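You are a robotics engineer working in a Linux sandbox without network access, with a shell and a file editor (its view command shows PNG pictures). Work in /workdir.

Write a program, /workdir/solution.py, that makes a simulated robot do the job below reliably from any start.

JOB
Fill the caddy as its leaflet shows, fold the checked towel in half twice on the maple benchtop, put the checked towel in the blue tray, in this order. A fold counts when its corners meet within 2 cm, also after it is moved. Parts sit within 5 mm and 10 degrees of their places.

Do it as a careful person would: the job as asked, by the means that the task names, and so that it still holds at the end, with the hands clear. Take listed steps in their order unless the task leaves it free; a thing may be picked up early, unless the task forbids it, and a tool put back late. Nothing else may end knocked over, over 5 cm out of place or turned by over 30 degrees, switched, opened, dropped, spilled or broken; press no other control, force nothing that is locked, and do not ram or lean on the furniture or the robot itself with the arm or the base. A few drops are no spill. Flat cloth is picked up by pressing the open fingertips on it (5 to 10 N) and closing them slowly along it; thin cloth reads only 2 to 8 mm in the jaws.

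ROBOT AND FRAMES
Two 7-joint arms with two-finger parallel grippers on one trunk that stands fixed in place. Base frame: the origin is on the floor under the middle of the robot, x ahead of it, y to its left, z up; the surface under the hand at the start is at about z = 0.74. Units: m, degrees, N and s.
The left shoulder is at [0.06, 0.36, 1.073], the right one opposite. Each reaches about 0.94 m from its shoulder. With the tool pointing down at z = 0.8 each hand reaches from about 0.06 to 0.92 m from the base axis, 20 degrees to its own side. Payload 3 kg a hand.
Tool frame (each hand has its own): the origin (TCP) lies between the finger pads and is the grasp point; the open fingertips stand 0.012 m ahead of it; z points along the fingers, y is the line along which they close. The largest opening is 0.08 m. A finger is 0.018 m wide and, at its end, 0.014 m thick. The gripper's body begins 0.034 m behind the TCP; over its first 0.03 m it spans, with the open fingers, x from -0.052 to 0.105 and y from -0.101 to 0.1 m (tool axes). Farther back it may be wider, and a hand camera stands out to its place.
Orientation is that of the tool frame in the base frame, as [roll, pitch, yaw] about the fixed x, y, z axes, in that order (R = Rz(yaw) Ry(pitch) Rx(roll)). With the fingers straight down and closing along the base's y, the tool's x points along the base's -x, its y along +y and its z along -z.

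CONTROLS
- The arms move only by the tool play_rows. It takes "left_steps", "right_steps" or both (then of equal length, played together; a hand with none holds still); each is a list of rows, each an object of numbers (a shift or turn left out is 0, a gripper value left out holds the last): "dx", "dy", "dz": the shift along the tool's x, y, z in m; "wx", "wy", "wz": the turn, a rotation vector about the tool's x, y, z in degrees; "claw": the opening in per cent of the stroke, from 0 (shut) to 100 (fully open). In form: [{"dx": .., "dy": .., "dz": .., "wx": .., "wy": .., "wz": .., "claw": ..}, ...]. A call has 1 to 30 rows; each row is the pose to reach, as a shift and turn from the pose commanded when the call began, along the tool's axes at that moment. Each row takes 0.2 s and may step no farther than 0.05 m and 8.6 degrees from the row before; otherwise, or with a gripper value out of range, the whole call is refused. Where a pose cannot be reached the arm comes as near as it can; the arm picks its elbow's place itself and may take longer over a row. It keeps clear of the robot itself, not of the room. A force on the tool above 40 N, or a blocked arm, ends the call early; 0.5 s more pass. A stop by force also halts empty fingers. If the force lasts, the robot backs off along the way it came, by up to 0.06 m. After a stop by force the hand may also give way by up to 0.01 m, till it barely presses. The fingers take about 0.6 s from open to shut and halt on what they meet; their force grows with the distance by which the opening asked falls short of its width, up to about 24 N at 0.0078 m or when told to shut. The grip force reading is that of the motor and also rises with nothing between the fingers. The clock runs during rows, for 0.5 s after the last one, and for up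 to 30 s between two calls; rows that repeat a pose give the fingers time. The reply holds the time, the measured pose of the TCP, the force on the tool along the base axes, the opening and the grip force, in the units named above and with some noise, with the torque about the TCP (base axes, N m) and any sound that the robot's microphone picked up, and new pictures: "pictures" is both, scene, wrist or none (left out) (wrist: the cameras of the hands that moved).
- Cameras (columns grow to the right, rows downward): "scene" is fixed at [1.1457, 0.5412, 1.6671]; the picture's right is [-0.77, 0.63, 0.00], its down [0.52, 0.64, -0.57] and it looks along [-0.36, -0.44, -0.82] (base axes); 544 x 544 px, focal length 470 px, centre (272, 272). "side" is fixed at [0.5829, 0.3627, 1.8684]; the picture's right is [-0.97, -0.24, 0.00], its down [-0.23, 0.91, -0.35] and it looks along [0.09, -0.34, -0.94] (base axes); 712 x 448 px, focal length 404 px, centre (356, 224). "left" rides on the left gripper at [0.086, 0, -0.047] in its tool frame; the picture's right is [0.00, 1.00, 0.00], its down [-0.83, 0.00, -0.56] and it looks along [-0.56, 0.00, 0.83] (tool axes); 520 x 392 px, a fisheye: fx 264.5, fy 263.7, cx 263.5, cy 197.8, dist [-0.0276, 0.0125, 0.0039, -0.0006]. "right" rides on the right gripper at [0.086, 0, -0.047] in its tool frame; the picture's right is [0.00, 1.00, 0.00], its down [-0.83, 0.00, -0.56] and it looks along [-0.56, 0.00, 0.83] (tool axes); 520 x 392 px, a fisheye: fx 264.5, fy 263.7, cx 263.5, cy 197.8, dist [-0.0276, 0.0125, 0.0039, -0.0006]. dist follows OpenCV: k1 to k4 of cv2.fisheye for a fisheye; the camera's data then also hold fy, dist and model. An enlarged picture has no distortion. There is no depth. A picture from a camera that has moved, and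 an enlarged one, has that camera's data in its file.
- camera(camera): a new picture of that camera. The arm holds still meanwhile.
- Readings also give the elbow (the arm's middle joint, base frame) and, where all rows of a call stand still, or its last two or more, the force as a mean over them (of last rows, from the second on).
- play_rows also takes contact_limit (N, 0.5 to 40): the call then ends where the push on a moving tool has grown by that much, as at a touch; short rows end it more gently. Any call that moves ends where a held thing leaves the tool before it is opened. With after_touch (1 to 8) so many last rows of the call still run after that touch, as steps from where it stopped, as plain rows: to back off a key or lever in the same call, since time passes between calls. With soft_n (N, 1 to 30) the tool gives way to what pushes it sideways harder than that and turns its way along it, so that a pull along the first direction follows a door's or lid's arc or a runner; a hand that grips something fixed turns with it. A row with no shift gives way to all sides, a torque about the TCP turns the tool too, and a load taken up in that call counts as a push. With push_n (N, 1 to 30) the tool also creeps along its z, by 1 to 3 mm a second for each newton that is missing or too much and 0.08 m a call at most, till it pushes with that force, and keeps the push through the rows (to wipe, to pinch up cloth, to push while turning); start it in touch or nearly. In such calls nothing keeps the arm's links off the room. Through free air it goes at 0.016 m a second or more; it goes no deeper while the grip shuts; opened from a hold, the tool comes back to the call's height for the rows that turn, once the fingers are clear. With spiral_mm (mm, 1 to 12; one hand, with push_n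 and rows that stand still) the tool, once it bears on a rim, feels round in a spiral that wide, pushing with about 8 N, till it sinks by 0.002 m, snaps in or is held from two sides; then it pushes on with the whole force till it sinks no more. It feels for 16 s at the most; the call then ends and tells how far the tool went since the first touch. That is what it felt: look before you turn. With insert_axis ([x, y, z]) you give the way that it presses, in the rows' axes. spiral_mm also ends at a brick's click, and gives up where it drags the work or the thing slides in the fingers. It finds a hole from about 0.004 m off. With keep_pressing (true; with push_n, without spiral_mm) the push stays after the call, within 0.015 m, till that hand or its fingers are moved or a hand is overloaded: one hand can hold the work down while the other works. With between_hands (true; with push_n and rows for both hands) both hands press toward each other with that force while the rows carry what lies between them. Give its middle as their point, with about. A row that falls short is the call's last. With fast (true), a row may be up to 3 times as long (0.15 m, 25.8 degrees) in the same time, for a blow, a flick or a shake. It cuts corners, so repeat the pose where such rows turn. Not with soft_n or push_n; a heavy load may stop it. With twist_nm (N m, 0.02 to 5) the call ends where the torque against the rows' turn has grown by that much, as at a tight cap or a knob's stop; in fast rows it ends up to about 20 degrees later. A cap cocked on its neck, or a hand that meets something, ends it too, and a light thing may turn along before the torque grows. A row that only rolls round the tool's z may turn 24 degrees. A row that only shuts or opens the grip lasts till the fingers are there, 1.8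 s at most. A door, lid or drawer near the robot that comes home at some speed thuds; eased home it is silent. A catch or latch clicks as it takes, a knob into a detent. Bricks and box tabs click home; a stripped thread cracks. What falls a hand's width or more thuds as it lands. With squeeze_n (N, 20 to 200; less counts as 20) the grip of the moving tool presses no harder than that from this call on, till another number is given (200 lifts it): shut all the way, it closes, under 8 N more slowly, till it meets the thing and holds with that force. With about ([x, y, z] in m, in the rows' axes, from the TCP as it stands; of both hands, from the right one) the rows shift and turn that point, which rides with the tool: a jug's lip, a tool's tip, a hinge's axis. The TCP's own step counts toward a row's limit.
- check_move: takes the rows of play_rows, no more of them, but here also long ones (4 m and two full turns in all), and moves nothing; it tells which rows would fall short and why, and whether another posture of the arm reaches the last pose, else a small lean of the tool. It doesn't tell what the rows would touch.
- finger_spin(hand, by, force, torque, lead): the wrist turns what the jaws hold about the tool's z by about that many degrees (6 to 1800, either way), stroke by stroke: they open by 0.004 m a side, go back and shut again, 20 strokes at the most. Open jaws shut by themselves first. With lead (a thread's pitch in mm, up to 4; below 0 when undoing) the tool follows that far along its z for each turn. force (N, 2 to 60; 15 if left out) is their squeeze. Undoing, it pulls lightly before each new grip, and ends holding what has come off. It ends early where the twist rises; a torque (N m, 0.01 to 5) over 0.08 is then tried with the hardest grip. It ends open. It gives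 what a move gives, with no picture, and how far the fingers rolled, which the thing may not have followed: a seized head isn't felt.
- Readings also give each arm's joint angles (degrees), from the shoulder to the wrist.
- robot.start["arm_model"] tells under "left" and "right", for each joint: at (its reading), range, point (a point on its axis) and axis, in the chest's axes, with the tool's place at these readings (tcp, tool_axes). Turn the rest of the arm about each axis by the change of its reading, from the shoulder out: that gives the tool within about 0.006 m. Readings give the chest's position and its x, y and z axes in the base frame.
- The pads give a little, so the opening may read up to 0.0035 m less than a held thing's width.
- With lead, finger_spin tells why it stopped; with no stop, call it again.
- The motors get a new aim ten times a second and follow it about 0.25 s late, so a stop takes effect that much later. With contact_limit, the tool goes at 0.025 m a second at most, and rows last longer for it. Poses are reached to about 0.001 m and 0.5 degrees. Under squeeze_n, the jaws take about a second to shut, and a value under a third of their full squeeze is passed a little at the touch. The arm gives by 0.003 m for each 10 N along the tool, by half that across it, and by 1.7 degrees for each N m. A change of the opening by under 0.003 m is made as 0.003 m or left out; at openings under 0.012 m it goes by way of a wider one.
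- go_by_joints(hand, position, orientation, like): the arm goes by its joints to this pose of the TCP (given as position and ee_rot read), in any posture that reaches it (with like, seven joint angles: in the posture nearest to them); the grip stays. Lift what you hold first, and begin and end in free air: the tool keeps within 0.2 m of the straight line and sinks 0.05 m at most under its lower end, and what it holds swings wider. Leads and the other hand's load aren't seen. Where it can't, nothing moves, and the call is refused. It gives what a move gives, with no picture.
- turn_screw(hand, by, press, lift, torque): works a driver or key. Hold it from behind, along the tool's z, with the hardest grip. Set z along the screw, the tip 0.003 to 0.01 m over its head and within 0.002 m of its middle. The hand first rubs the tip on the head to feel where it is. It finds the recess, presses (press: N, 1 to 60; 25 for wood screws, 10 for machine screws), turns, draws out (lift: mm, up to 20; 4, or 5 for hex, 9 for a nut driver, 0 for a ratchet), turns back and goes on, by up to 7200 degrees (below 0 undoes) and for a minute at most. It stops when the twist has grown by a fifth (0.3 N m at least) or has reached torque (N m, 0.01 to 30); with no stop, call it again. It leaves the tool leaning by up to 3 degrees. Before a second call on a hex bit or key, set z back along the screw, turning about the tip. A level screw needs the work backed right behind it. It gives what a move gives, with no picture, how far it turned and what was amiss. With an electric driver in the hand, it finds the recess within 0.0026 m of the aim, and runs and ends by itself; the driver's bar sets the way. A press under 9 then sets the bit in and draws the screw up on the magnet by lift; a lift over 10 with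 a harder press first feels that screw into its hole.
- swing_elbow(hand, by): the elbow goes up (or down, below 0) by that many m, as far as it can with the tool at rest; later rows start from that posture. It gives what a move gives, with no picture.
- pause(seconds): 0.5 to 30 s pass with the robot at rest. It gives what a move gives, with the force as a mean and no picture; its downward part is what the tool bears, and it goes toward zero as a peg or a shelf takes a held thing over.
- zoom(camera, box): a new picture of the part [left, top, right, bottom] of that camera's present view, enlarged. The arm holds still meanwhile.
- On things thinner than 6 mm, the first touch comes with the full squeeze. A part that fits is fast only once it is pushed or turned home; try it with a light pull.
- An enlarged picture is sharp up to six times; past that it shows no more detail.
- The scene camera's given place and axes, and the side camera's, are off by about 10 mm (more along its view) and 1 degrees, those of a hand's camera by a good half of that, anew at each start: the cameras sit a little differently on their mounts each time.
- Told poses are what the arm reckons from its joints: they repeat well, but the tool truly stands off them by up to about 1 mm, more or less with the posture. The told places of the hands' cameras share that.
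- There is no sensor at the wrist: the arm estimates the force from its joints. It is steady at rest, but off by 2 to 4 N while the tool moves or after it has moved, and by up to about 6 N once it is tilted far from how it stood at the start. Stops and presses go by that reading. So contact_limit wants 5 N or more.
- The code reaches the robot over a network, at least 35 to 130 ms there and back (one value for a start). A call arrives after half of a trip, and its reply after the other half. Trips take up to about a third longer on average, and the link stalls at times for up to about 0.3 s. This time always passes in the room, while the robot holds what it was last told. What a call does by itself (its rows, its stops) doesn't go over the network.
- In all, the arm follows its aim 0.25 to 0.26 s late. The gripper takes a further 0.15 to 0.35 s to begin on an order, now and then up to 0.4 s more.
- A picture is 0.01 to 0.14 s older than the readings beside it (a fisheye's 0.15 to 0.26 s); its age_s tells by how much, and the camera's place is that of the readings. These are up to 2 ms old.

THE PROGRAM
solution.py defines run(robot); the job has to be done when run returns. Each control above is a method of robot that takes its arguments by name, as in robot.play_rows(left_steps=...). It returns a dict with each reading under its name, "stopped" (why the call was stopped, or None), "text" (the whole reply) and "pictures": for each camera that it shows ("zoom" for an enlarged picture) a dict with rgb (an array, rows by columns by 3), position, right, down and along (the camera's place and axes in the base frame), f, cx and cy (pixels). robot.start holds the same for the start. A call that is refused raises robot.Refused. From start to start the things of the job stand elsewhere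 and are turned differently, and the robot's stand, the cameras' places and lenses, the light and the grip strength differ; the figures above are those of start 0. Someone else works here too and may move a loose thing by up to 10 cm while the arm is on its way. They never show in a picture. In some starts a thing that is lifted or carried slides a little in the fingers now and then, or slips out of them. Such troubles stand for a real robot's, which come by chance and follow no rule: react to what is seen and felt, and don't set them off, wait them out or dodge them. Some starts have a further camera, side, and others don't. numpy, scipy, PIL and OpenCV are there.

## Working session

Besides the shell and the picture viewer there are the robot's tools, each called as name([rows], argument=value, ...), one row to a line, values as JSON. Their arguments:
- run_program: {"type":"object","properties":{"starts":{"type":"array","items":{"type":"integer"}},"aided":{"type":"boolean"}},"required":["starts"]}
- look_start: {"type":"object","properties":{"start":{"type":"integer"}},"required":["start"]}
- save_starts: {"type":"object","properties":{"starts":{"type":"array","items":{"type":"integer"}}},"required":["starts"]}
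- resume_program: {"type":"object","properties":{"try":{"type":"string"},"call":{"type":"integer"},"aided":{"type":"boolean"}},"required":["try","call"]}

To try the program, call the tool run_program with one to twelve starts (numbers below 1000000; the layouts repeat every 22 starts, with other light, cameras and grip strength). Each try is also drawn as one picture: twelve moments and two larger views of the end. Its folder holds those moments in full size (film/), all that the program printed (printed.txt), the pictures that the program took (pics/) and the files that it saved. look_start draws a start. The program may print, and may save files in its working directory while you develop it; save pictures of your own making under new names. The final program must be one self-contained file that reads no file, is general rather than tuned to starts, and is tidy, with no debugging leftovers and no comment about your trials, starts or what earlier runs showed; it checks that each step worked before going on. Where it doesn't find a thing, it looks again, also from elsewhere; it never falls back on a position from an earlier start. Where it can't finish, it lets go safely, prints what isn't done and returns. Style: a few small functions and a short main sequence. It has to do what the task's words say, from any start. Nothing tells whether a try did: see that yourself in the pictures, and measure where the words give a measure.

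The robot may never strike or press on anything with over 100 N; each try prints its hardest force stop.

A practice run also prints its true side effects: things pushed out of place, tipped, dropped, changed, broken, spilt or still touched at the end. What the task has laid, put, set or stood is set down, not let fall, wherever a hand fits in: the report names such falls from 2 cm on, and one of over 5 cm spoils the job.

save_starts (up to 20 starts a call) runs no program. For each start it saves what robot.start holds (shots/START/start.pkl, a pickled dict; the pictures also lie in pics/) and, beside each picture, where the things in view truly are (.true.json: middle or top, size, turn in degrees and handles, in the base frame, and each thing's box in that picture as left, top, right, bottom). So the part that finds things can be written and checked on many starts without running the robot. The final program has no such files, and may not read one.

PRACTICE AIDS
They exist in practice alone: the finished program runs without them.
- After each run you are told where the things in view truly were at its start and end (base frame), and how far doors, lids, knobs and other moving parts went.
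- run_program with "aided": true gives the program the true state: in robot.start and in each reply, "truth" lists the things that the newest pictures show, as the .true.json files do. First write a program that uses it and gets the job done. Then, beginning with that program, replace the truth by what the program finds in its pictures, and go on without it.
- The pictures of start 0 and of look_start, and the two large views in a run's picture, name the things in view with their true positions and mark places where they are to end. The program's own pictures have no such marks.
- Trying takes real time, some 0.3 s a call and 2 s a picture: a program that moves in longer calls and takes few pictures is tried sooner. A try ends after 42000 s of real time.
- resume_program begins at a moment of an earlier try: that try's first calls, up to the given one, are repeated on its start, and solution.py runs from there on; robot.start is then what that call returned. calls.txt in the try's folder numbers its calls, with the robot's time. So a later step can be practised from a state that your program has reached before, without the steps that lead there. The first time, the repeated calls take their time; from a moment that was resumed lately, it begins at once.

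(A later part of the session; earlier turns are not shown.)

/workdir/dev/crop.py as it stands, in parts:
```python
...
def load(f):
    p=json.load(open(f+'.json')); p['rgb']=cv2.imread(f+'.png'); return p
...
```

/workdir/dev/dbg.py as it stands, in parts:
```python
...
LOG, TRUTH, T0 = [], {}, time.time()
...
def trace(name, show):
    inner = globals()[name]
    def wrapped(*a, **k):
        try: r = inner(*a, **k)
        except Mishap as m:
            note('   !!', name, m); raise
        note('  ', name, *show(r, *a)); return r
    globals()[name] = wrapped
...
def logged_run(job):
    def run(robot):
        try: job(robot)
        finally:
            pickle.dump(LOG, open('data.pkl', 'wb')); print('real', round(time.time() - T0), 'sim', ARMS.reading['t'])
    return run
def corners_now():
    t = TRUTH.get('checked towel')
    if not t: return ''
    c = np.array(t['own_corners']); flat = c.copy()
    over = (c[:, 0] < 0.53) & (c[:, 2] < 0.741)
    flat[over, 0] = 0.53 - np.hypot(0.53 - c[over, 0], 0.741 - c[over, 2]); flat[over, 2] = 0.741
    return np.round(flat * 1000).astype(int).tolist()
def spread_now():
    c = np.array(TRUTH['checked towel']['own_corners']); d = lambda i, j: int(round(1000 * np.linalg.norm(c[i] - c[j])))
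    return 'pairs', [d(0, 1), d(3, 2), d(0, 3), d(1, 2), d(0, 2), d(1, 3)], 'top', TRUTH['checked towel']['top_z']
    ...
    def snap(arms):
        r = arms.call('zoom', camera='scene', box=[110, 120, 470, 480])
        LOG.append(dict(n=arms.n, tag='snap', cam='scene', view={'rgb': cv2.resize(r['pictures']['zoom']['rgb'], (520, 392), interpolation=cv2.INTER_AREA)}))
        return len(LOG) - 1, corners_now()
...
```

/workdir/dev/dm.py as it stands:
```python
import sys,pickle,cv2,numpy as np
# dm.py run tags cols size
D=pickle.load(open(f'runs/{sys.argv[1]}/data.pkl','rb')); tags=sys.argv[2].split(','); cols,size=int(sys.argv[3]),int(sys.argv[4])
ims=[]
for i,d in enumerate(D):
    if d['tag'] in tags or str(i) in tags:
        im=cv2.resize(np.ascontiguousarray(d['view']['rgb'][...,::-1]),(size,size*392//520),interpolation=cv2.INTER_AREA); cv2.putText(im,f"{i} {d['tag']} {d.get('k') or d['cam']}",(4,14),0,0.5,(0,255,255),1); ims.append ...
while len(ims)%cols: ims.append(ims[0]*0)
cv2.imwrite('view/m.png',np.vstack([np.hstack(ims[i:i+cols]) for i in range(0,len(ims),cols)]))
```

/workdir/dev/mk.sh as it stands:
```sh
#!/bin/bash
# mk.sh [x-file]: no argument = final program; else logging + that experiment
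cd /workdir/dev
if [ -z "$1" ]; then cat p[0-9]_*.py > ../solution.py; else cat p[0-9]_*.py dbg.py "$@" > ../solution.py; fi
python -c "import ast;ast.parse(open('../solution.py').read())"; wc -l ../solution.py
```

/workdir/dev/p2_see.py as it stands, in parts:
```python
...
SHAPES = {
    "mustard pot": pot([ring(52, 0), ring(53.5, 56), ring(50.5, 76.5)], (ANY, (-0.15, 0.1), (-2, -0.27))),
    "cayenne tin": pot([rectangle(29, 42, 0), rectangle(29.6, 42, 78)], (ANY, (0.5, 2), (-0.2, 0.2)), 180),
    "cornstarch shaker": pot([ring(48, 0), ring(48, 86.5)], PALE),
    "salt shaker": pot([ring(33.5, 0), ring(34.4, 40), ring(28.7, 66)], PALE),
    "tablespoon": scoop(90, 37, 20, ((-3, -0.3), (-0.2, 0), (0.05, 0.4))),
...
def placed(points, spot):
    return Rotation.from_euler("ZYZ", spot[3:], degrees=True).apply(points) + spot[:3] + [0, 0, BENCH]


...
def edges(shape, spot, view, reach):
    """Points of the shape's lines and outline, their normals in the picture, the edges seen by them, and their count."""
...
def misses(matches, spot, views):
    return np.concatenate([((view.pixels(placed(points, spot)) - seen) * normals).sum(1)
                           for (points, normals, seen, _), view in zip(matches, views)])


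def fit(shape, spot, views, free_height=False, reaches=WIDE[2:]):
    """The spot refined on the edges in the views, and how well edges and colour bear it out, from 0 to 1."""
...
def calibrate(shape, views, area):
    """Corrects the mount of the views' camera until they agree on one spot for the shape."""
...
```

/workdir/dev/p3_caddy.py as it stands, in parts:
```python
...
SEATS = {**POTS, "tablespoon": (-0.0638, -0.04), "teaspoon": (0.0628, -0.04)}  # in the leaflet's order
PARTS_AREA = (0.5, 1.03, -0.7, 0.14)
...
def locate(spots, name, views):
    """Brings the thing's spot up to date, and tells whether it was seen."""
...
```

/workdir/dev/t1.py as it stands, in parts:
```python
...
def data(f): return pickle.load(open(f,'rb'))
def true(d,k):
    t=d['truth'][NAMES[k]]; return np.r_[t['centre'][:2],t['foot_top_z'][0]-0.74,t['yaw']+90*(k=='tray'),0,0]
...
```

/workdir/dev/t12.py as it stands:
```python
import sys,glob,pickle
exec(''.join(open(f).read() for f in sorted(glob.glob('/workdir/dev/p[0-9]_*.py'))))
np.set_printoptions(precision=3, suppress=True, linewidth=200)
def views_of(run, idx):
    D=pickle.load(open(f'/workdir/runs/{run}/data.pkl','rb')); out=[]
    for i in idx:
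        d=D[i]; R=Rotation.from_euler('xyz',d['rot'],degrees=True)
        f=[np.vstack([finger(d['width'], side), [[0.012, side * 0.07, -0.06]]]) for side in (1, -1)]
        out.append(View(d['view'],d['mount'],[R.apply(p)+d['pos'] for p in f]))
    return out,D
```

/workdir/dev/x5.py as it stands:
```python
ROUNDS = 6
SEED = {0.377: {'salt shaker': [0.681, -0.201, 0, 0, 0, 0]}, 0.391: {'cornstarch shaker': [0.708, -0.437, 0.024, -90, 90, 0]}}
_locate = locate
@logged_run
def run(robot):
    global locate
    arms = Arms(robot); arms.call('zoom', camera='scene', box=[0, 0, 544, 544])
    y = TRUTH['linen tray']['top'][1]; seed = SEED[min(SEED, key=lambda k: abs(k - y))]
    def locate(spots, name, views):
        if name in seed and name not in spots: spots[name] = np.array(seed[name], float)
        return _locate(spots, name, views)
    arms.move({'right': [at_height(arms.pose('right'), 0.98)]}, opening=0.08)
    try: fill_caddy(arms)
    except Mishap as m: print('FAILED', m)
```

```bash
cd /workdir; cat runs/059_start19/note.txt | grep -v -E 'overlook|^[0-9]+ look' | sed 's/  */ /g' | grep -v -E 'locate (must|cay|caddy)' | cut -c1-150
```

```text
 locate cornstarch shaker True [ 0.709 -0.437 0.024 -89.065 90. 0. ] 0.73 err [2.1, 1.2, 0.0] -0.1 90
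 locate salt shaker True [ 0.722 -0.211 0. 0. 0. 0. ] 0.9 err [-0.4, 0.2, 0.0] 0.0 0
 locate tablespoon True [ 0.596 -0.322 0. 256.863 0. 0. ] 0.79 err [0.6, -0.6, 0.0] 0.9 0
 locate teaspoon True [ 0.581 -0.146 0. 268.592 0. 0. ] 0.67 err [-1.8, -0.9, 0.0] 0.6 0
 plan_move cornstarch shaker [ 0.711 -0.506 0.768 -89.065 -45. 0. ] [ 0.709 -0.437 0.809 -89.065 45. 0. ]
 confirm cornstarch shaker 0.66 [-1.9 -0.5 0. 0.7] err [0.6, 0.6, 0.0] -0.4 90
 confirm cornstarch shaker 0.7 [ 0.1 -1.3 0. -0.5] err [0.4, -0.7, 0.0] 0.1 90
 lower 0.7 0.0636
20 247.9 ['lower', 'move_part'] stopped in row 9 (right hand): the force on the tool changed by as much as was asked; the commanded pose now l 
 lower 11.9 0.048
 confirm cornstarch shaker 1.0 [ 0.6 -3.8 0. 0. ] err [-1.0, 1.3, 0.0] -0.1 0
 locate cornstarch shaker True [ 0.712 -0.442 0. -89.065 0. 0. ] 0.78 err [0.7, 0.0, 0.0] -0.1 0
 locate salt shaker True [ 0.722 -0.211 0. 0. 0. 0. ] 0.91 err [-0.5, -0.1, 0.0] 0.0 0
 locate tablespoon True [ 0.596 -0.322 0. 256.786 0. 0. ] 0.75 err [0.6, -0.8, 0.0] 0.8 0
 locate teaspoon True [ 0.581 -0.146 0. 268.352 0. 0. ] 0.69 err [-1.9, -1.0, 0.0] 0.4 0
 plan_move cornstarch shaker [ 0.712 -0.442 0.809 60.935 20. 0. ] [ 0.877 -0.302 0.816 57.318 20. 0. ]
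 confirm cornstarch shaker 0.85 [-1.7 -1.1 0. 0. ] err [-1.1, -1.1, 0.0] -0.1 0
 confirm cornstarch shaker 0.67 [-0.3 -0.1 0. 0. ] err [-1.3, -1.1, 0.0] -0.1 0
 lower -0.4 0.0641
 confirm caddy 0.66 [ 0.3 -1.3 0. -0.1] err [-0.6, 0.4, 0.0] 0.3 0
42 287.7 ['lower', 'insert'] stopped in row 5 (right hand): the force on the tool changed by as much as was asked; the commanded pose now l 
 lower 19.9 0.049
 lower 4.6 0.049
 confirm cornstarch shaker 0.82 [ 0. -0.4 0. 0. ] err [-1.3, -1.0, 0.0] 0.3 0
 plan_move salt shaker [ 0.722 -0.211 0.789 50. 15. 0. ] [ 0.875 -0.367 0.795 47.25 15. 0. ]
 confirm salt shaker 0.99 [ 0.4 -0.5 0. 0. ] err [-0.1, -0.6, 0.0] 0.0 0
 confirm salt shaker 0.96 [0.4 1.2 0. 0. ] err [0.3, 0.6, 0.0] 0.0 0
 lower 0.2 0.0499
 confirm caddy 0.49 [-1.1 -0.3 0. -0.2] err [-1.7, 0.1, 0.0] 0.1 0
57 311.6 ['lower', 'insert'] stopped in row 8 (right hand): the force on the tool changed by as much as was asked; the commanded pose now l 
 lower 8.0 0.03
 confirm salt shaker 0.9 [0. 0.2 0. 0. ] err [-0.8, -0.5, 0.0] 0.1 0
 plan_move tablespoon [ 0.594 -0.327 0.764 76.786 0. 20. ] [ 0.811 -0.205 0.77 87.096 0. 20. ]
 confirm tablespoon 0.87 [-0.5 0.5 0. -0.4] err [0.1, -0.3, 0.0] 0.4 0
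 confirm tablespoon 0.75 [-0.6 -0.1 0. -0.2] err [-0.5, -0.4, 0.0] 0.2 0
 lower 0.0 0.0281
 confirm caddy 0.74 [1.2 0.8 0. 0.2] err [-0.6, 0.9, 0.0] 0.3 0
71 332.7 ['lower', 'insert'] stopped in row 8 (right hand): the force on the tool changed by as much as was asked; the commanded pose now l 
 lower 5.0 0.011
 confirm tablespoon 0.73 [2. 0.5 0. 0. ] err [0.5, 0.1, 0.0] 0.3 0
 plan_move teaspoon [ 0.581 -0.163 0.76 88.352 0. 10. ] [ 0.806 -0.343 0.766 87.324 0. 10. ]
 confirm teaspoon 0.84 [1.2 0.9 0. 0.1] err [-0.7, -0.1, 0.0] 0.4 0
 confirm teaspoon 0.75 [-0.6 0.2 0. 0.4] err [-1.3, 0.1, 0.0] 0.8 0
 lower 0.9 0.0281
 confirm caddy 0.65 [-0.9 -0.3 0. -0.2] err [-1.5, 0.6, 0.0] 0.1 0
85 353.7 ['lower', 'insert'] stopped in row 8 (right hand): the force on the tool changed by as much as was asked; the commanded pose now l 
 lower 6.3 0.0108
 confirm teaspoon 0.78 [ 2.4 -0.6 0. 0.6] err [-0.2, -0.7, 0.0] 0.7 0
 locate cornstarch shaker True [ 0.879 -0.301 0.006 267.25 0. 0. ] 0.66 err [-0.4, 1.8, 0.0] 0.3 0
 locate salt shaker True [ 0.875 -0.365 0.006 267.096 0. 0. ] 0.72 err [1.8, 1.6, 0.0] 0.1 0
 locate tablespoon True [ 0.814 -0.197 0.006 267.497 0. 0. ] 0.67 err [0.0, 2.3, 0.0] 0.5 0
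 locate teaspoon True [ 0.809 -0.324 0.006 266.236 0. 0. ] 0.54 err [0.5, 1.8, 0.0] -0.8 0
```

```bash
cd /workdir; cat > dev/x6.py <<'E'
for _n in ('spread', 'fold_forward', 'fold_sideways', 'lay_in_tray'):
    trace(_n, lambda r, arms, *a: (snap(arms)[0], 'call', arms.n, arms.reading['t'], *spread_now(), corners_now()) if TRUTH else ('call', arms.n))
trace('fill_caddy', lambda r, arms: ('call', arms.n, arms.reading['t'], r, arms.mounts['right'].round(5).tolist()))
trace('find_tray', lambda r, arms: ('call', arms.n, r, LASTQ, arms.mounts['left'].round(5).tolist()))
run = logged_run(run)
E
dev/mk.sh x6.py; python - <<'E'
exec(open('dev/t12.py').read())
import json
for s in range(22):
    T={}
    for f in glob.glob(f'shots/{s}/pics/*.true.json')+glob.glob(f'shots/{s}/*.true.json'):
        j=json.load(open(f)); j=j['things'] if isinstance(j,dict) else j
        for t in j: T[t['name']]=t
    c=T['seasoning caddy']; t=T['linen tray']
    cs=np.r_[c['centre'][:2],0,c['yaw'],0,0]; ts=np.r_[t['top'][:2],0,t['yaw']+90,0,0]
    r=placed(np.vstack(SHAPES['caddy'].lines),cs)[:,1].max(); P=placed(np.vstack(SHAPES['tray'].lines),ts); l=P[P[:,1].argmin()]
    print(s,'caddy',cs[[0,1,3]],'tray',ts[[0,1,3]],'gap',round(r,3),l[:2].round(3),round(l[1]-r,3), 'side' if glob.glob(f'shots/{s}/pics/*side.png') else '')
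E
```

```text
990 ../solution.py
0 caddy [  0.854  -0.351 -96.   ] tray [0.786 0.396 5.   ] gap -0.215 [0.675 0.268] 0.483 side
1 caddy [  0.838  -0.261 -85.   ] tray [  0.862   0.413 -29.   ] gap -0.126 [0.917 0.25 ] 0.375 side
2 caddy [  0.846  -0.319 -87.   ] tray [ 0.789  0.417 10.   ] gap -0.186 [0.686 0.28 ] 0.466 side
3 caddy [  0.837  -0.319 -80.   ] tray [0.817 0.377 3.   ] gap -0.179 [0.701 0.253] 0.433 side
4 caddy [  0.836  -0.271 -96.   ] tray [ 0.745  0.35  -4.   ] gap -0.135 [0.858 0.224] 0.359 side
5 caddy [  0.848  -0.282 -81.   ] tray [0.749 0.403 8.   ] gap -0.143 [0.645 0.27 ] 0.413 side
6 caddy [   0.842   -0.296 -103.   ] tray [ 0.865  0.4   15.   ] gap -0.154 [0.775 0.255] 0.409 side
7 caddy [  0.837  -0.329 -87.   ] tray [ 0.757  0.422 28.   ] gap -0.196 [0.699 0.26 ] 0.455 side
8 caddy [  0.836  -0.345 -82.   ] tray [  0.836   0.436 -13.   ] gap -0.207 [0.931 0.294] 0.501 side
9 caddy [  0.839  -0.311 -91.   ] tray [  0.739   0.385 -22.   ] gap -0.18 [0.814 0.23 ] 0.41 side
10 caddy [  0.854  -0.351 -99.   ] tray [0.713 0.406 3.   ] gap -0.212 [0.597 0.282] 0.494 side
11 caddy [  0.851  -0.29  -82.   ] tray [ 0.792  0.397 14.   ] gap -0.152 [0.699 0.253] 0.405 side
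12 caddy [  0.841  -0.286 -84.   ] tray [0.806 0.405 5.   ] gap -0.15 [0.695 0.277] 0.427 side
13 caddy [  0.856  -0.33  -80.   ] tray [  0.725   0.405 -11.   ] gap -0.19 [0.825 0.266] 0.457 side
14 caddy [  0.848  -0.338 -78.   ] tray [ 0.738  0.392 -9.   ] gap -0.197 [0.84  0.257] 0.454 side
15 caddy [  0.836  -0.264 -86.   ] tray [ 0.839  0.357 -5.   ] gap -0.13 [0.95  0.229] 0.359 side
16 caddy [  0.857  -0.326 -75.   ] tray [  0.806   0.4   -21.   ] gap -0.183 [0.884 0.246] 0.429 side
17 caddy [  0.849  -0.325 -85.   ] tray [  0.843   0.443 -26.   ] gap -0.19 [0.907 0.283] 0.472 side
18 caddy [  0.827  -0.276 -92.   ] tray [0.824 0.406 8.   ] gap -0.144 [0.72  0.273] 0.416 side
19 caddy [  0.85   -0.266 -93.   ] tray [  0.731   0.391 -27.   ] gap -0.133 [0.792 0.23 ] 0.362 side
20 caddy [   0.846   -0.279 -103.   ] tray [  0.832   0.39  -20.   ] gap -0.137 [0.912 0.237] 0.374 side
21 caddy [   0.855   -0.286 -109.   ] tray [ 0.832  0.353 10.   ] gap -0.141 [0.729 0.216] 0.357 side
```

run_program(starts=[131,114,120], aided=true)

```text
start 131: the program ran to its end; ended at 452 s after 202 calls; force stops 0; side effects: none; picture: runs/060_start131/film.png
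truly, at the start (base frame, m): seasoning caddy middle [0.855, -0.286, 0.753], turned -109.0 degrees; wholegrain mustard pot middle [0.699, -0.292, 0.778], turned -82.0 degrees; cayenne tin middle [0.721, -0.097, 0.779], turned -70.0 degrees; cornstarch shaker middle [0.67, -0.397, 0.783], turned -105.0 degrees; small salt shaker middle [0.631, -0.078, 0.774], turned -85.0 degrees; tablespoon scoop middle [0.594, -0.344, 0.75], turned -107.0 degrees; teaspoon scoop middle [0.64, -0.155, 0.748], turned -91.0 degrees; checked towel middle [0.767, 0.066, 0.745], its own corners [[0.588, 0.21, 0.744], [0.809, 0.107, 0.763], [0.916, -0.11, 0.741], [0.9, 0.207, 0.741]], 65% lying open; maple benchtop top [0.93, 0.0, 0.74], turned -90.0 degrees; linen tray top [0.832, 0.353, 0.744], turned -80.0 degrees; blue tray middle [0.832, 0.353, 0.75], turned -80.0 degrees
truly, at the end (base frame, m): seasoning caddy middle [0.855, -0.286, 0.753], turned -109.0 degrees; wholegrain mustard pot middle [0.699, -0.292, 0.778], turned -82.0 degrees; cayenne tin middle [0.721, -0.097, 0.779], turned -70.0 degrees; cornstarch shaker middle [0.67, -0.397, 0.783], turned -105.0 degrees; small salt shaker middle [0.631, -0.078, 0.774], turned -85.0 degrees; tablespoon scoop middle [0.594, -0.344, 0.75], turned -107.0 degrees; teaspoon scoop middle [0.64, -0.155, 0.748], turned -91.0 degrees; checked towel middle [0.767, 0.066, 0.745], its own corners [[0.588, 0.21, 0.744], [0.809, 0.107, 0.763], [0.916, -0.11, 0.741], [0.9, 0.207, 0.741]], 65% lying open; maple benchtop top [0.93, 0.0, 0.74], turned -90.0 degrees; linen tray top [0.832, 0.353, 0.744], turned -80.0 degrees; blue tray middle [0.832, 0.353, 0.75], turned -80.0 degrees
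Looking again: the mustard pot is not where it should be.
Looking again: the mustard pot is not where it should be.
Looking again: the mustard pot is not where it should be.
Looking again: the mustard pot is not where it should be.
Looking again: the mustard pot is not where it should be.
Looking again: the mustard pot is not where it should be.
Looking again: the mustard pot is not where it should be.
Looking again: the mustard pot is not where it should be.
Looking again: the mustard pot is not where it should be.
Looking again: the mustard pot is not where it should be.
Looking again: the mustard pot is not where it should be.
Looking again: the mustard pot is not where it should be.
Looking again: the mustard pot is not where it should be.
Looking again: the mustard pot is not where it should be.
Stopped: not in the caddy: mustard pot, cayenne tin, cornstarch shaker, salt shaker, tablespoon, teaspoon. Not done: fill the caddy, fold the towel twice, put the towel in the tray.
real 413 sim 451.5

start 114: the program ran to its end; ended at 295 s after 147 calls; force stops 0; side effects: none; picture: runs/060_start114/film.png
truly, at the start (base frame, m): seasoning caddy middle [0.836, -0.271, 0.753], turned -96.0 degrees; wholegrain mustard pot middle [0.702, -0.275, 0.778], turned -77.0 degrees; cayenne tin middle [0.716, -0.082, 0.779], turned -62.0 degrees; cornstarch shaker middle [0.694, -0.387, 0.783], turned -89.0 degrees; small salt shaker middle [0.63, -0.093, 0.774], turned -111.0 degrees; tablespoon scoop middle [0.604, -0.325, 0.75], turned -93.0 degrees; teaspoon scoop middle [0.629, -0.172, 0.748], turned -95.0 degrees; checked towel middle [0.767, 0.066, 0.745], its own corners [[0.588, 0.21, 0.744], [0.809, 0.107, 0.763], [0.916, -0.11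, 0.741], [0.9, 0.207, 0.741]], 65% lying open; maple benchtop top [0.93, 0.0, 0.74], turned -90.0 degrees; linen tray top [0.745, 0.35, 0.744], turned -94.0 degrees; blue tray middle [0.745, 0.35, 0.75], turned -94.0 degrees
truly, at the end (base frame, m): seasoning caddy middle [0.836, -0.271, 0.753], turned -96.0 degrees; wholegrain mustard pot middle [0.876, -0.185, 0.784], turned -92.0 degrees; cayenne tin middle [0.869, -0.25, 0.785], turned 84.0 degrees; cornstarch shaker middle [0.862, -0.311, 0.789], turned -85.0 degrees; small salt shaker middle [0.854, -0.374, 0.78], turned -107.0 degrees; tablespoon scoop middle [0.805, -0.204, 0.756], turned -96.0 degrees; teaspoon scoop middle [0.79, -0.329, 0.754], turned -96.0 degrees; checked towel middle [0.754, 0.066, 0.746], its own corners [[0.558, 0.139, 0.741], [0.799, 0.111, 0.769], [0.916, -0.111, 0.741], [0.803, 0.228, 0.741]], 58% lying open; maple benchtop top [0.93, 0.0, 0.74], turned -90.0 degrees; linen tray top [0.745, 0.35, 0.744], turned -94.0 degrees; blue tray middle [0.745, 0.35, 0.75], turned -94.0 degrees
Looking again: the cayenne tin is not where it should be.
Stopped: go_by_joints was refused: it found no way there; nothing moved. Not done: fold the towel twice, put the towel in the tray.
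real 403 sim 295.3

start 120: the program ran to its end; ended at 429 s after 204 calls; force stops 0; side effects: none; picture: runs/060_start120/film.png
truly, at the start (base frame, m): seasoning caddy middle [0.854, -0.351, 0.753], turned -99.0 degrees; wholegrain mustard pot middle [0.697, -0.291, 0.778], turned -103.0 degrees; cayenne tin middle [0.721, -0.172, 0.779], turned -51.0 degrees; cornstarch shaker middle [0.711, -0.374, 0.783], turned -102.0 degrees; small salt shaker middle [0.793, -0.12, 0.774], turned -110.0 degrees; tablespoon scoop middle [0.61, -0.28, 0.75], turned -79.0 degrees; teaspoon scoop middle [0.629, -0.079, 0.748], turned -57.0 degrees; checked towel middle [0.767, 0.066, 0.745], its own corners [[0.588, 0.21, 0.744], [0.809, 0.107, 0.763], [0.916, -0.11, 0.741], [0.9, 0.207, 0.741]], 65% lying open; maple benchtop top [0.93, 0.0, 0.74], turned -90.0 degrees; linen tray top [0.713, 0.406, 0.744], turned -87.0 degrees; blue tray middle [0.713, 0.406, 0.75], turned -87.0 degrees
truly, at the end (base frame, m): seasoning caddy middle [0.854, -0.351, 0.753], turned -99.0 degrees; wholegrain mustard pot middle [0.897, -0.266, 0.784], turned -81.0 degrees; cayenne tin middle [0.886, -0.33, 0.785], turned 81.0 degrees; cornstarch shaker middle [0.878, -0.391, 0.789], turned -102.0 degrees; small salt shaker middle [0.868, -0.454, 0.78], turned -108.0 degrees; tablespoon scoop middle [0.825, -0.281, 0.756], turned -98.0 degrees; teaspoon scoop middle [0.805, -0.405, 0.754], turned -98.0 degrees; checked towel middle [0.699, 0.421, 0.752], its own corners [[0.609, 0.489, 0.747], [0.614, 0.487, 0.747], [0.599, 0.49, 0.745], [0.606, 0.425, 0.746]], 26% lying open; maple benchtop top [0.93, 0.0, 0.74], turned -90.0 degrees; linen tray top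 [0.713, 0.406, 0.744], turned -87.0 degrees; blue tray middle [0.713, 0.406, 0.75], turned -87.0 degrees
real 932 sim 429.3
```

```bash
cd /workdir; head -22 runs/060_start131/note.txt | sed 's/  */ /g' | cut -c1-170; echo; grep -n -B3 -A1 'is not where' runs/060_start114/note.txt | sed 's/  */ /g' | cut -c1-170; tail -28 runs/060_start114/note.txt | sed 's/  */ /g' | cut -c1-170; python dev/dm.py 060_start131 0,1,2,3,4,5 3 460
```

```text
4 look 0 right ['overlook', 'fill_caddy']
6 look 1 right ['overlook', 'fill_caddy']
8 look 2 right ['overlook', 'fill_caddy']
10 look 3 right ['overlook', 'fill_caddy']
 locate caddy True [ 0.856 -0.289 0. 250.587 0. 0. ] 0.74 err [0.7, -2.7, 0.0] -0.4 0
 locate mustard pot True [ 0.699 -0.293 0. 0. 0. 0. ] 0.86 err [-0.3, -0.6, 0.0] 0.0 0
 locate cayenne tin True [ 0.724 -0.097 0. 109.782 0. 0. ] 0.73 err [3.4, 0.2, 0.0] -0.2 0
 locate cornstarch shaker True [ 0.668 -0.397 0. 0. 0. 0. ] 0.78 err [-1.6, -0.5, 0.0] 0.0 0
 locate salt shaker True [ 0.635 -0.075 0. 0. 0. 0. ] 0.61 err [4.1, 2.8, 0.0] 0.0 0
 locate tablespoon True [ 0.593 -0.342 0. 252.701 0. 0. ] 0.66 err [-1.5, 2.2, 0.0] -0.3 0
 locate teaspoon True [ 0.641 -0.154 0. 268.835 0. 0. ] 0.69 err [1.4, 0.8, 0.0] -0.2 0
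 plan_move mustard pot [ 0.699 -0.293 0.799 30. 30. 0. ] [ 0.914 -0.214 0.805 20.587 30. 0. ]
12 look 4 right ['confirm', 'pick_up']
 confirm mustard pot 0.88 [-2.8 3.1 0. 0. ] err [-3.1, 2.6, 0.0] 0.0 0
14 look 5 right ['confirm', 'pick_up']
 !! confirm the mustard pot is not where it should be
18 look 6 right ['overlook', 'fill_caddy']
20 look 7 right ['overlook', 'fill_caddy']
22 look 8 right ['overlook', 'fill_caddy']
24 look 9 right ['overlook', 'fill_caddy']
 locate caddy True [ 0.855 -0.289 0. 250.442 0. 0. ] 0.71 err [-0.0, -2.7, 0.0] -0.6 0
 locate mustard pot True [ 0.699 -0.292 0. 0. 0. 0. ] 0.78 err [-0.4, -0.5, 0.0] 0.0 0

32-37 95.2 ['lower', 'insert'] stopped in row 8 (right hand): the force on the tool changed by as much as was asked; the commanded pose now l 
33- lower 5.0 0.0304
34-40 look 11 right ['confirm', 'move_part']
35: !! confirm the cayenne tin is not where it should be
36-44 look 12 right ['overlook', 'fill_caddy']
 locate cornstarch shaker True [ 0.862 -0.31 0.007 264.042 0. 0. ] 0.72 err [-0.1, 1.2, 0.7] 0.0 0
 locate salt shaker True [ 0.855 -0.373 0.007 263.825 0. 0. ] 0.72 err [1.2, 1.2, 1.1] -0.2 0
 locate tablespoon True [ 0.805 -0.202 0.006 264.212 0. 0. ] 0.65 err [-0.3, 1.6, 0.0] 0.2 0
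 locate teaspoon True [ 0.79 -0.328 0.006 262.724 0. 0. ] 0.55 err [0.2, 1.0, 0.0] -1.3 0
 fill_caddy call 115 233.9 [ 0.837 -0.27 0. 264.066 0. 0. ] [-0.0032, 0.00311, 0.00015, -0.00049, -7e-05, -0.01293]
117 look 36 left ['overlook', 'find_tray']
119 look 37 left ['overlook', 'find_tray']
121 look 38 left ['overlook', 'find_tray']
123 look 39 left ['overlook', 'find_tray']
 find_tray call 124 [ 0.746 0.35 0. 175.204 0. 0. ] 0.94 [0.00117, -0.0085, -0.00124, -0.00173, -0.0072, 0.01591]
126 look 40 right ['free_lane', 'run']
 free_lane [0.53 0.044]
128 look 41 right ['pinch_corner', 'spread']
 outermost [587. 206.] [[588, 210, 744], [809, 107, 763], [916, -110, 741], [900, 207, 741]]
 outermost [898. 159.] [[588, 210, 744], [809, 107, 763], [916, -110, 741], [900, 207, 741]]
130 look 42 right ['pinch_corner', 'spread']
 outermost [589. 209.] [[588, 210, 744], [809, 107, 763], [916, -110, 741], [900, 207, 741]]
 outermost [898. 159.] [[588, 210, 744], [809, 107, 763], [916, -110, 741], [900, 207, 741]]
132 266.9 ['pinch', 'pinch_corner'] stopped in row 6 (right hand): the force on the tool changed by as much as was asked; the commanded pose now l 
133 272.9 ['pinch', 'pinch_corner'] 
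 pinch True [ 0.625 0.166 0.753 -9.191 0. 0. ] 0.0022
 draw 276.4 0.0801 0.0022
137 look 43 left ['pinch_corner', 'spread']
 outermost [866. 220.] [[592, 138, 768], [808, 111, 758], [916, -110, 741], [863, 226, 741]]
139 look 44 left ['pinch_corner', 'spread']
 outermost [856. 225.] [[592, 137, 768], [808, 111, 758], [916, -110, 741], [863, 226, 741]]
 !! pinch go_by_joints was refused: it found no way there; nothing moved
 !! spread go_by_joints was refused: it found no way there; nothing moved
```

View /workdir/view/m.png

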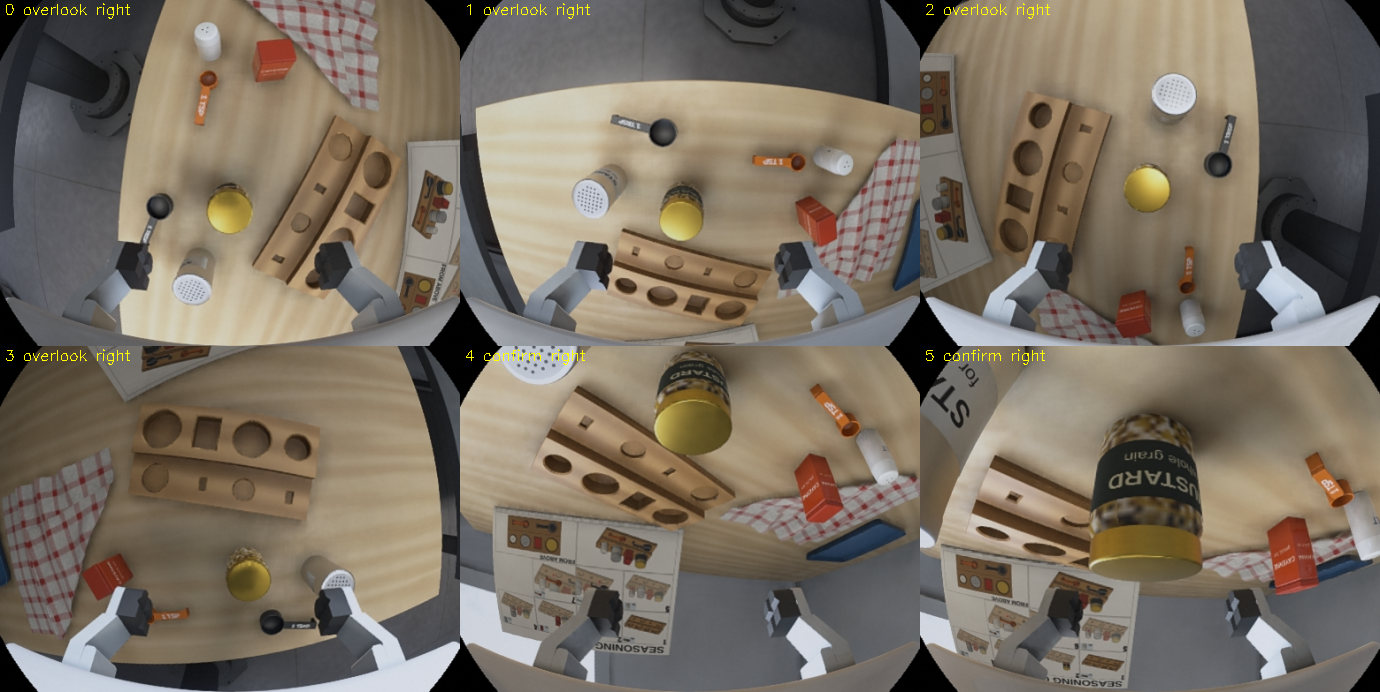

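```bash
cd /workdir; cat >> dev/t12.py <<'E'
NAMES={'mustard pot':'wholegrain mustard pot','cayenne tin':'cayenne tin','cornstarch shaker':'cornstarch shaker','salt shaker':'small salt shaker','tablespoon':'tablespoon scoop','teaspoon':'teaspoon scoop','caddy':'seasoning caddy'}
def true_spots(d):
    return {n:np.r_[d['truth'][t]['centre'][:2],0,d['truth'][t]['yaw'],0,0] for n,t in NAMES.items() if t in d['truth']}
def errs(spots,T):
    return {n[:4]:((spots[n]-T[n])[:2]*1000).round(1).tolist() for n in spots}
E
python - <<'E'
exec(open('dev/t12.py').read())
V,D=views_of('060_start131',range(4)); T=true_spots(D[3]); m=V[0].mount
print('calibrated',m*1000, {k:V[0].picture[k] for k in('f','fy','cx','cy','dist')})
m0=m.copy()
for reach in (0.005,0.003,0.002,0.002):
    M={n:[edges(SHAPES[n],T[n],v,reach) for v in V] for n in T}
    def e(x):
        m[:]=x; return np.concatenate([misses(M[n],T[n],V) for n in T])
    r=least_squares(e,m.copy(),loss='cauchy',f_scale=0.0007,gtol=1e-12); m[:]=r.x
print('truth-fit',m*1000,np.median(abs(r.fun))*1000)
print(errs({n:fit(SHAPES[n],T[n],V).spot for n in T},T),[round(fit(SHAPES[n],T[n],V).quality,2) for n in T])
W,_=views_of('060_start131',(4,5))
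for w in W:
  for mm in (m0,m):
    w.mount=mm; f=fit(SHAPES['mustard pot'],T['mustard pot'],[w]); print((f.spot-T['mustard pot'])[:2]*1000,f.quality)
E
```

```text
calibrated [  1.756  -1.589  -4.157 -10.716   5.07   17.306] {'f': 264.5, 'fy': 263.7, 'cx': 263.5, 'cy': 197.8, 'dist': array([-0.028,  0.013,  0.004, -0.001])}
truth-fit [-2.049  1.005 -3.922 -3.585 13.436  0.314] 0.5826137603528088
{'must': [0.0, -0.5], 'caye': [0.0, -0.4], 'corn': [0.0, -0.2], 'salt': [0.4, -0.8], 'tabl': [0.1, 0.6], 'teas': [-0.3, -0.6], 'cadd': [0.4, -0.2]} [np.float64(0.84), np.float64(0.86), np.float64(0.83), np.float64(0.83), np.float64(0.76), np.float64(0.77), np.float64(0.7)]
[-3.152  2.503] 0.9177215189873418
[-0.329 -0.132] 0.9050632911392406
[-2.991  1.831] 0.11218750838065303
[0.314 0.616] 0.36757999935749097
```

```bash
cd /workdir; cat > dev/t13.py <<'E'
exec(open('/workdir/dev/t12.py').read())
import time,os
def agree(things, views, reaches=(0.005,0.003,0.002,0.002)):
    mount, names = views[0].mount, list(things)
    units = np.array([[1, 1, 0, 1000 * (SHAPES[name].symmetry > 1), 0, 0] for name in names])
    for reach in reaches:
        spots = np.array([things[name] for name in names])
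        matches = [[edges(SHAPES[name], spot, view, reach) for view in views] for name, spot in zip(names, spots)]
        def errors(values):
            mount[:] = values[:6]
            things.update(zip(names, spots + values[6:].reshape(-1, 6) * units))
            return np.concatenate([0.1 * values] + [misses(match, things[name], views) for match, name in zip(matches, names)])
        errors(least_squares(errors, np.r_[mount, np.zeros(units.size)], loss="cauchy", f_scale=reach / 3, gtol=1e-12).x)
runs=[r for r in sorted(os.listdir('runs')) if r[:3] in('044','045','060')]
for r in runs:
    D=pickle.load(open(f'runs/{r}/data.pkl','rb')); idx=[i for i,d in enumerate(D) if d['tag']=='overlook'][:4]
    V,D=views_of(r,idx); T=true_spots(D[idx[3]]); m=V[0].mount; m[:]=0
    spots={'caddy':calibrate(SHAPES['caddy'],V,PARTS_AREA)}
    for n in SEATS: locate(spots,n,V)
    mx=lambda: np.round([np.hypot(*e) for e in errs(spots,T).values()],1).tolist()
    a=mx(); m0=m.copy(); t=time.time(); agree(spots,V); print(r,a,'->',mx(),(m0*1000).round(1),(m*1000).round(1),round(time.time()-t,1))
E
python dev/t13.py
```

```text
044_start10 [0.1, 0.4, 0.9, 1.4, 0.6, 1.0, 1.2] -> [0.7, 0.4, 0.6, 0.8, 0.8, 0.6, 0.6] [ 3.4  3.8 10.3  2.5 -5.  -6.2] [ 3.5  3.8 10.   2.6 -5.  -2.2] 3.2
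044_start19 [0.4, 0.7, 1.3, 0.4, 0.4, 0.1, 0.9] -> [0.1, 0.6, 0.3, 0.8, 0.6, 0.4, 0.8] [ 5.4 -0.9  6.4 -4.4  5.8 -2.3] [ 5.1 -0.8  6.  -3.7  6.8 -0. ] 2.8
045_start0 [1.3, 0.3, 1.1, 1.5, 0.6, 0.6, 0.6] -> [1.6, 0.3, 0.9, 1.4, 0.1, 0.8, 1.1] [-5.7  0.9  5.9 -0.1  3.1 -7.8] [ -5.9   0.7   5.6  -0.7   3.6 -10. ] 2.6
045_start1 [1.2, 1.6, 1.5, 1.5, 1.6, 1.4, 2.1] -> [1.2, 1.5, 2.0, 1.6, 1.3, 1.6, 2.0] [ 1.5 -3.4  3.6 -3.3  4.7  3. ] [ 0.8 -3.8  3.2 -3.9  6.7  4.1] 2.7
045_start2 [0.3, 0.6, 1.3, 0.5, 0.9, 0.2, 1.9] -> [0.3, 0.6, 1.0, 0.4, 0.9, 0.4, 1.0] [ 4.4  1.3 -0.7  2.5  0.2 -7.5] [ 4.2  0.8 -0.8  1.4  1.2 -3.5] 2.5
045_start3 [1.2, 0.7, 1.2, 1.6, 0.8, 0.8, 0.7] -> [1.4, 0.7, 1.4, 1.6, 0.6, 1.1, 1.0] [  0.5   2.4 -14.   12.9  -1.6   4.5] [  0.1   1.9 -14.3  11.8  -0.6   2.5] 2.8
045_start5 [0.8, 1.1, 1.9, 0.3, 0.3, 1.1, 0.9] -> [0.8, 1.1, 1.7, 0.5, 0.5, 1.0, 0.9] [  3.4   2.2 -10.9   0.2  -6.1  -2.4] [  3.1   1.7 -11.   -0.8  -5.3  -2.7] 2.4
045_start7 [1.3, 0.4, 0.7, 1.3, 1.1, 0.3, 1.0] -> [0.9, 0.1, 0.1, 1.4, 0.8, 0.6, 1.6] [  3.1   2.3 -16.1  -1.2   3.3  10.7] [  2.2   1.8 -16.4  -2.1   5.4   3.8] 2.8
060_start114 [0.9, 0.6, 1.2, 0.8, 1.3, 0.6, 1.1] -> [0.5, 0.7, 0.6, 0.7, 0.9, 0.2, 0.6] [ -3.3   3.1   0.1  -0.5   0.2 -12.3] [-3.6  2.6  0.1 -1.4  1.4 -8.5] 2.4
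060_start120 [1.0, 1.2, 1.1, 1.3, 0.9, 0.4, 1.3] -> [0.4, 1.1, 0.8, 0.8, 0.4, 0.9, 1.3] [  2.8  -4.6  -5.4   7.9  -6.2 -15.8] [  2.9  -5.   -5.8   7.3  -5.9 -11.5] 2.5
060_start131 [2.8, 0.6, 3.5, 1.7, 5.0, 2.7, 1.9] -> [0.9, 0.6, 0.6, 0.7, 0.7, 0.1, 0.9] [  1.7  -1.6  -4.1 -10.7   5.3  17.7] [-1.6  0.  -4.6 -6.3 11.7 -3.2] 3.2
```

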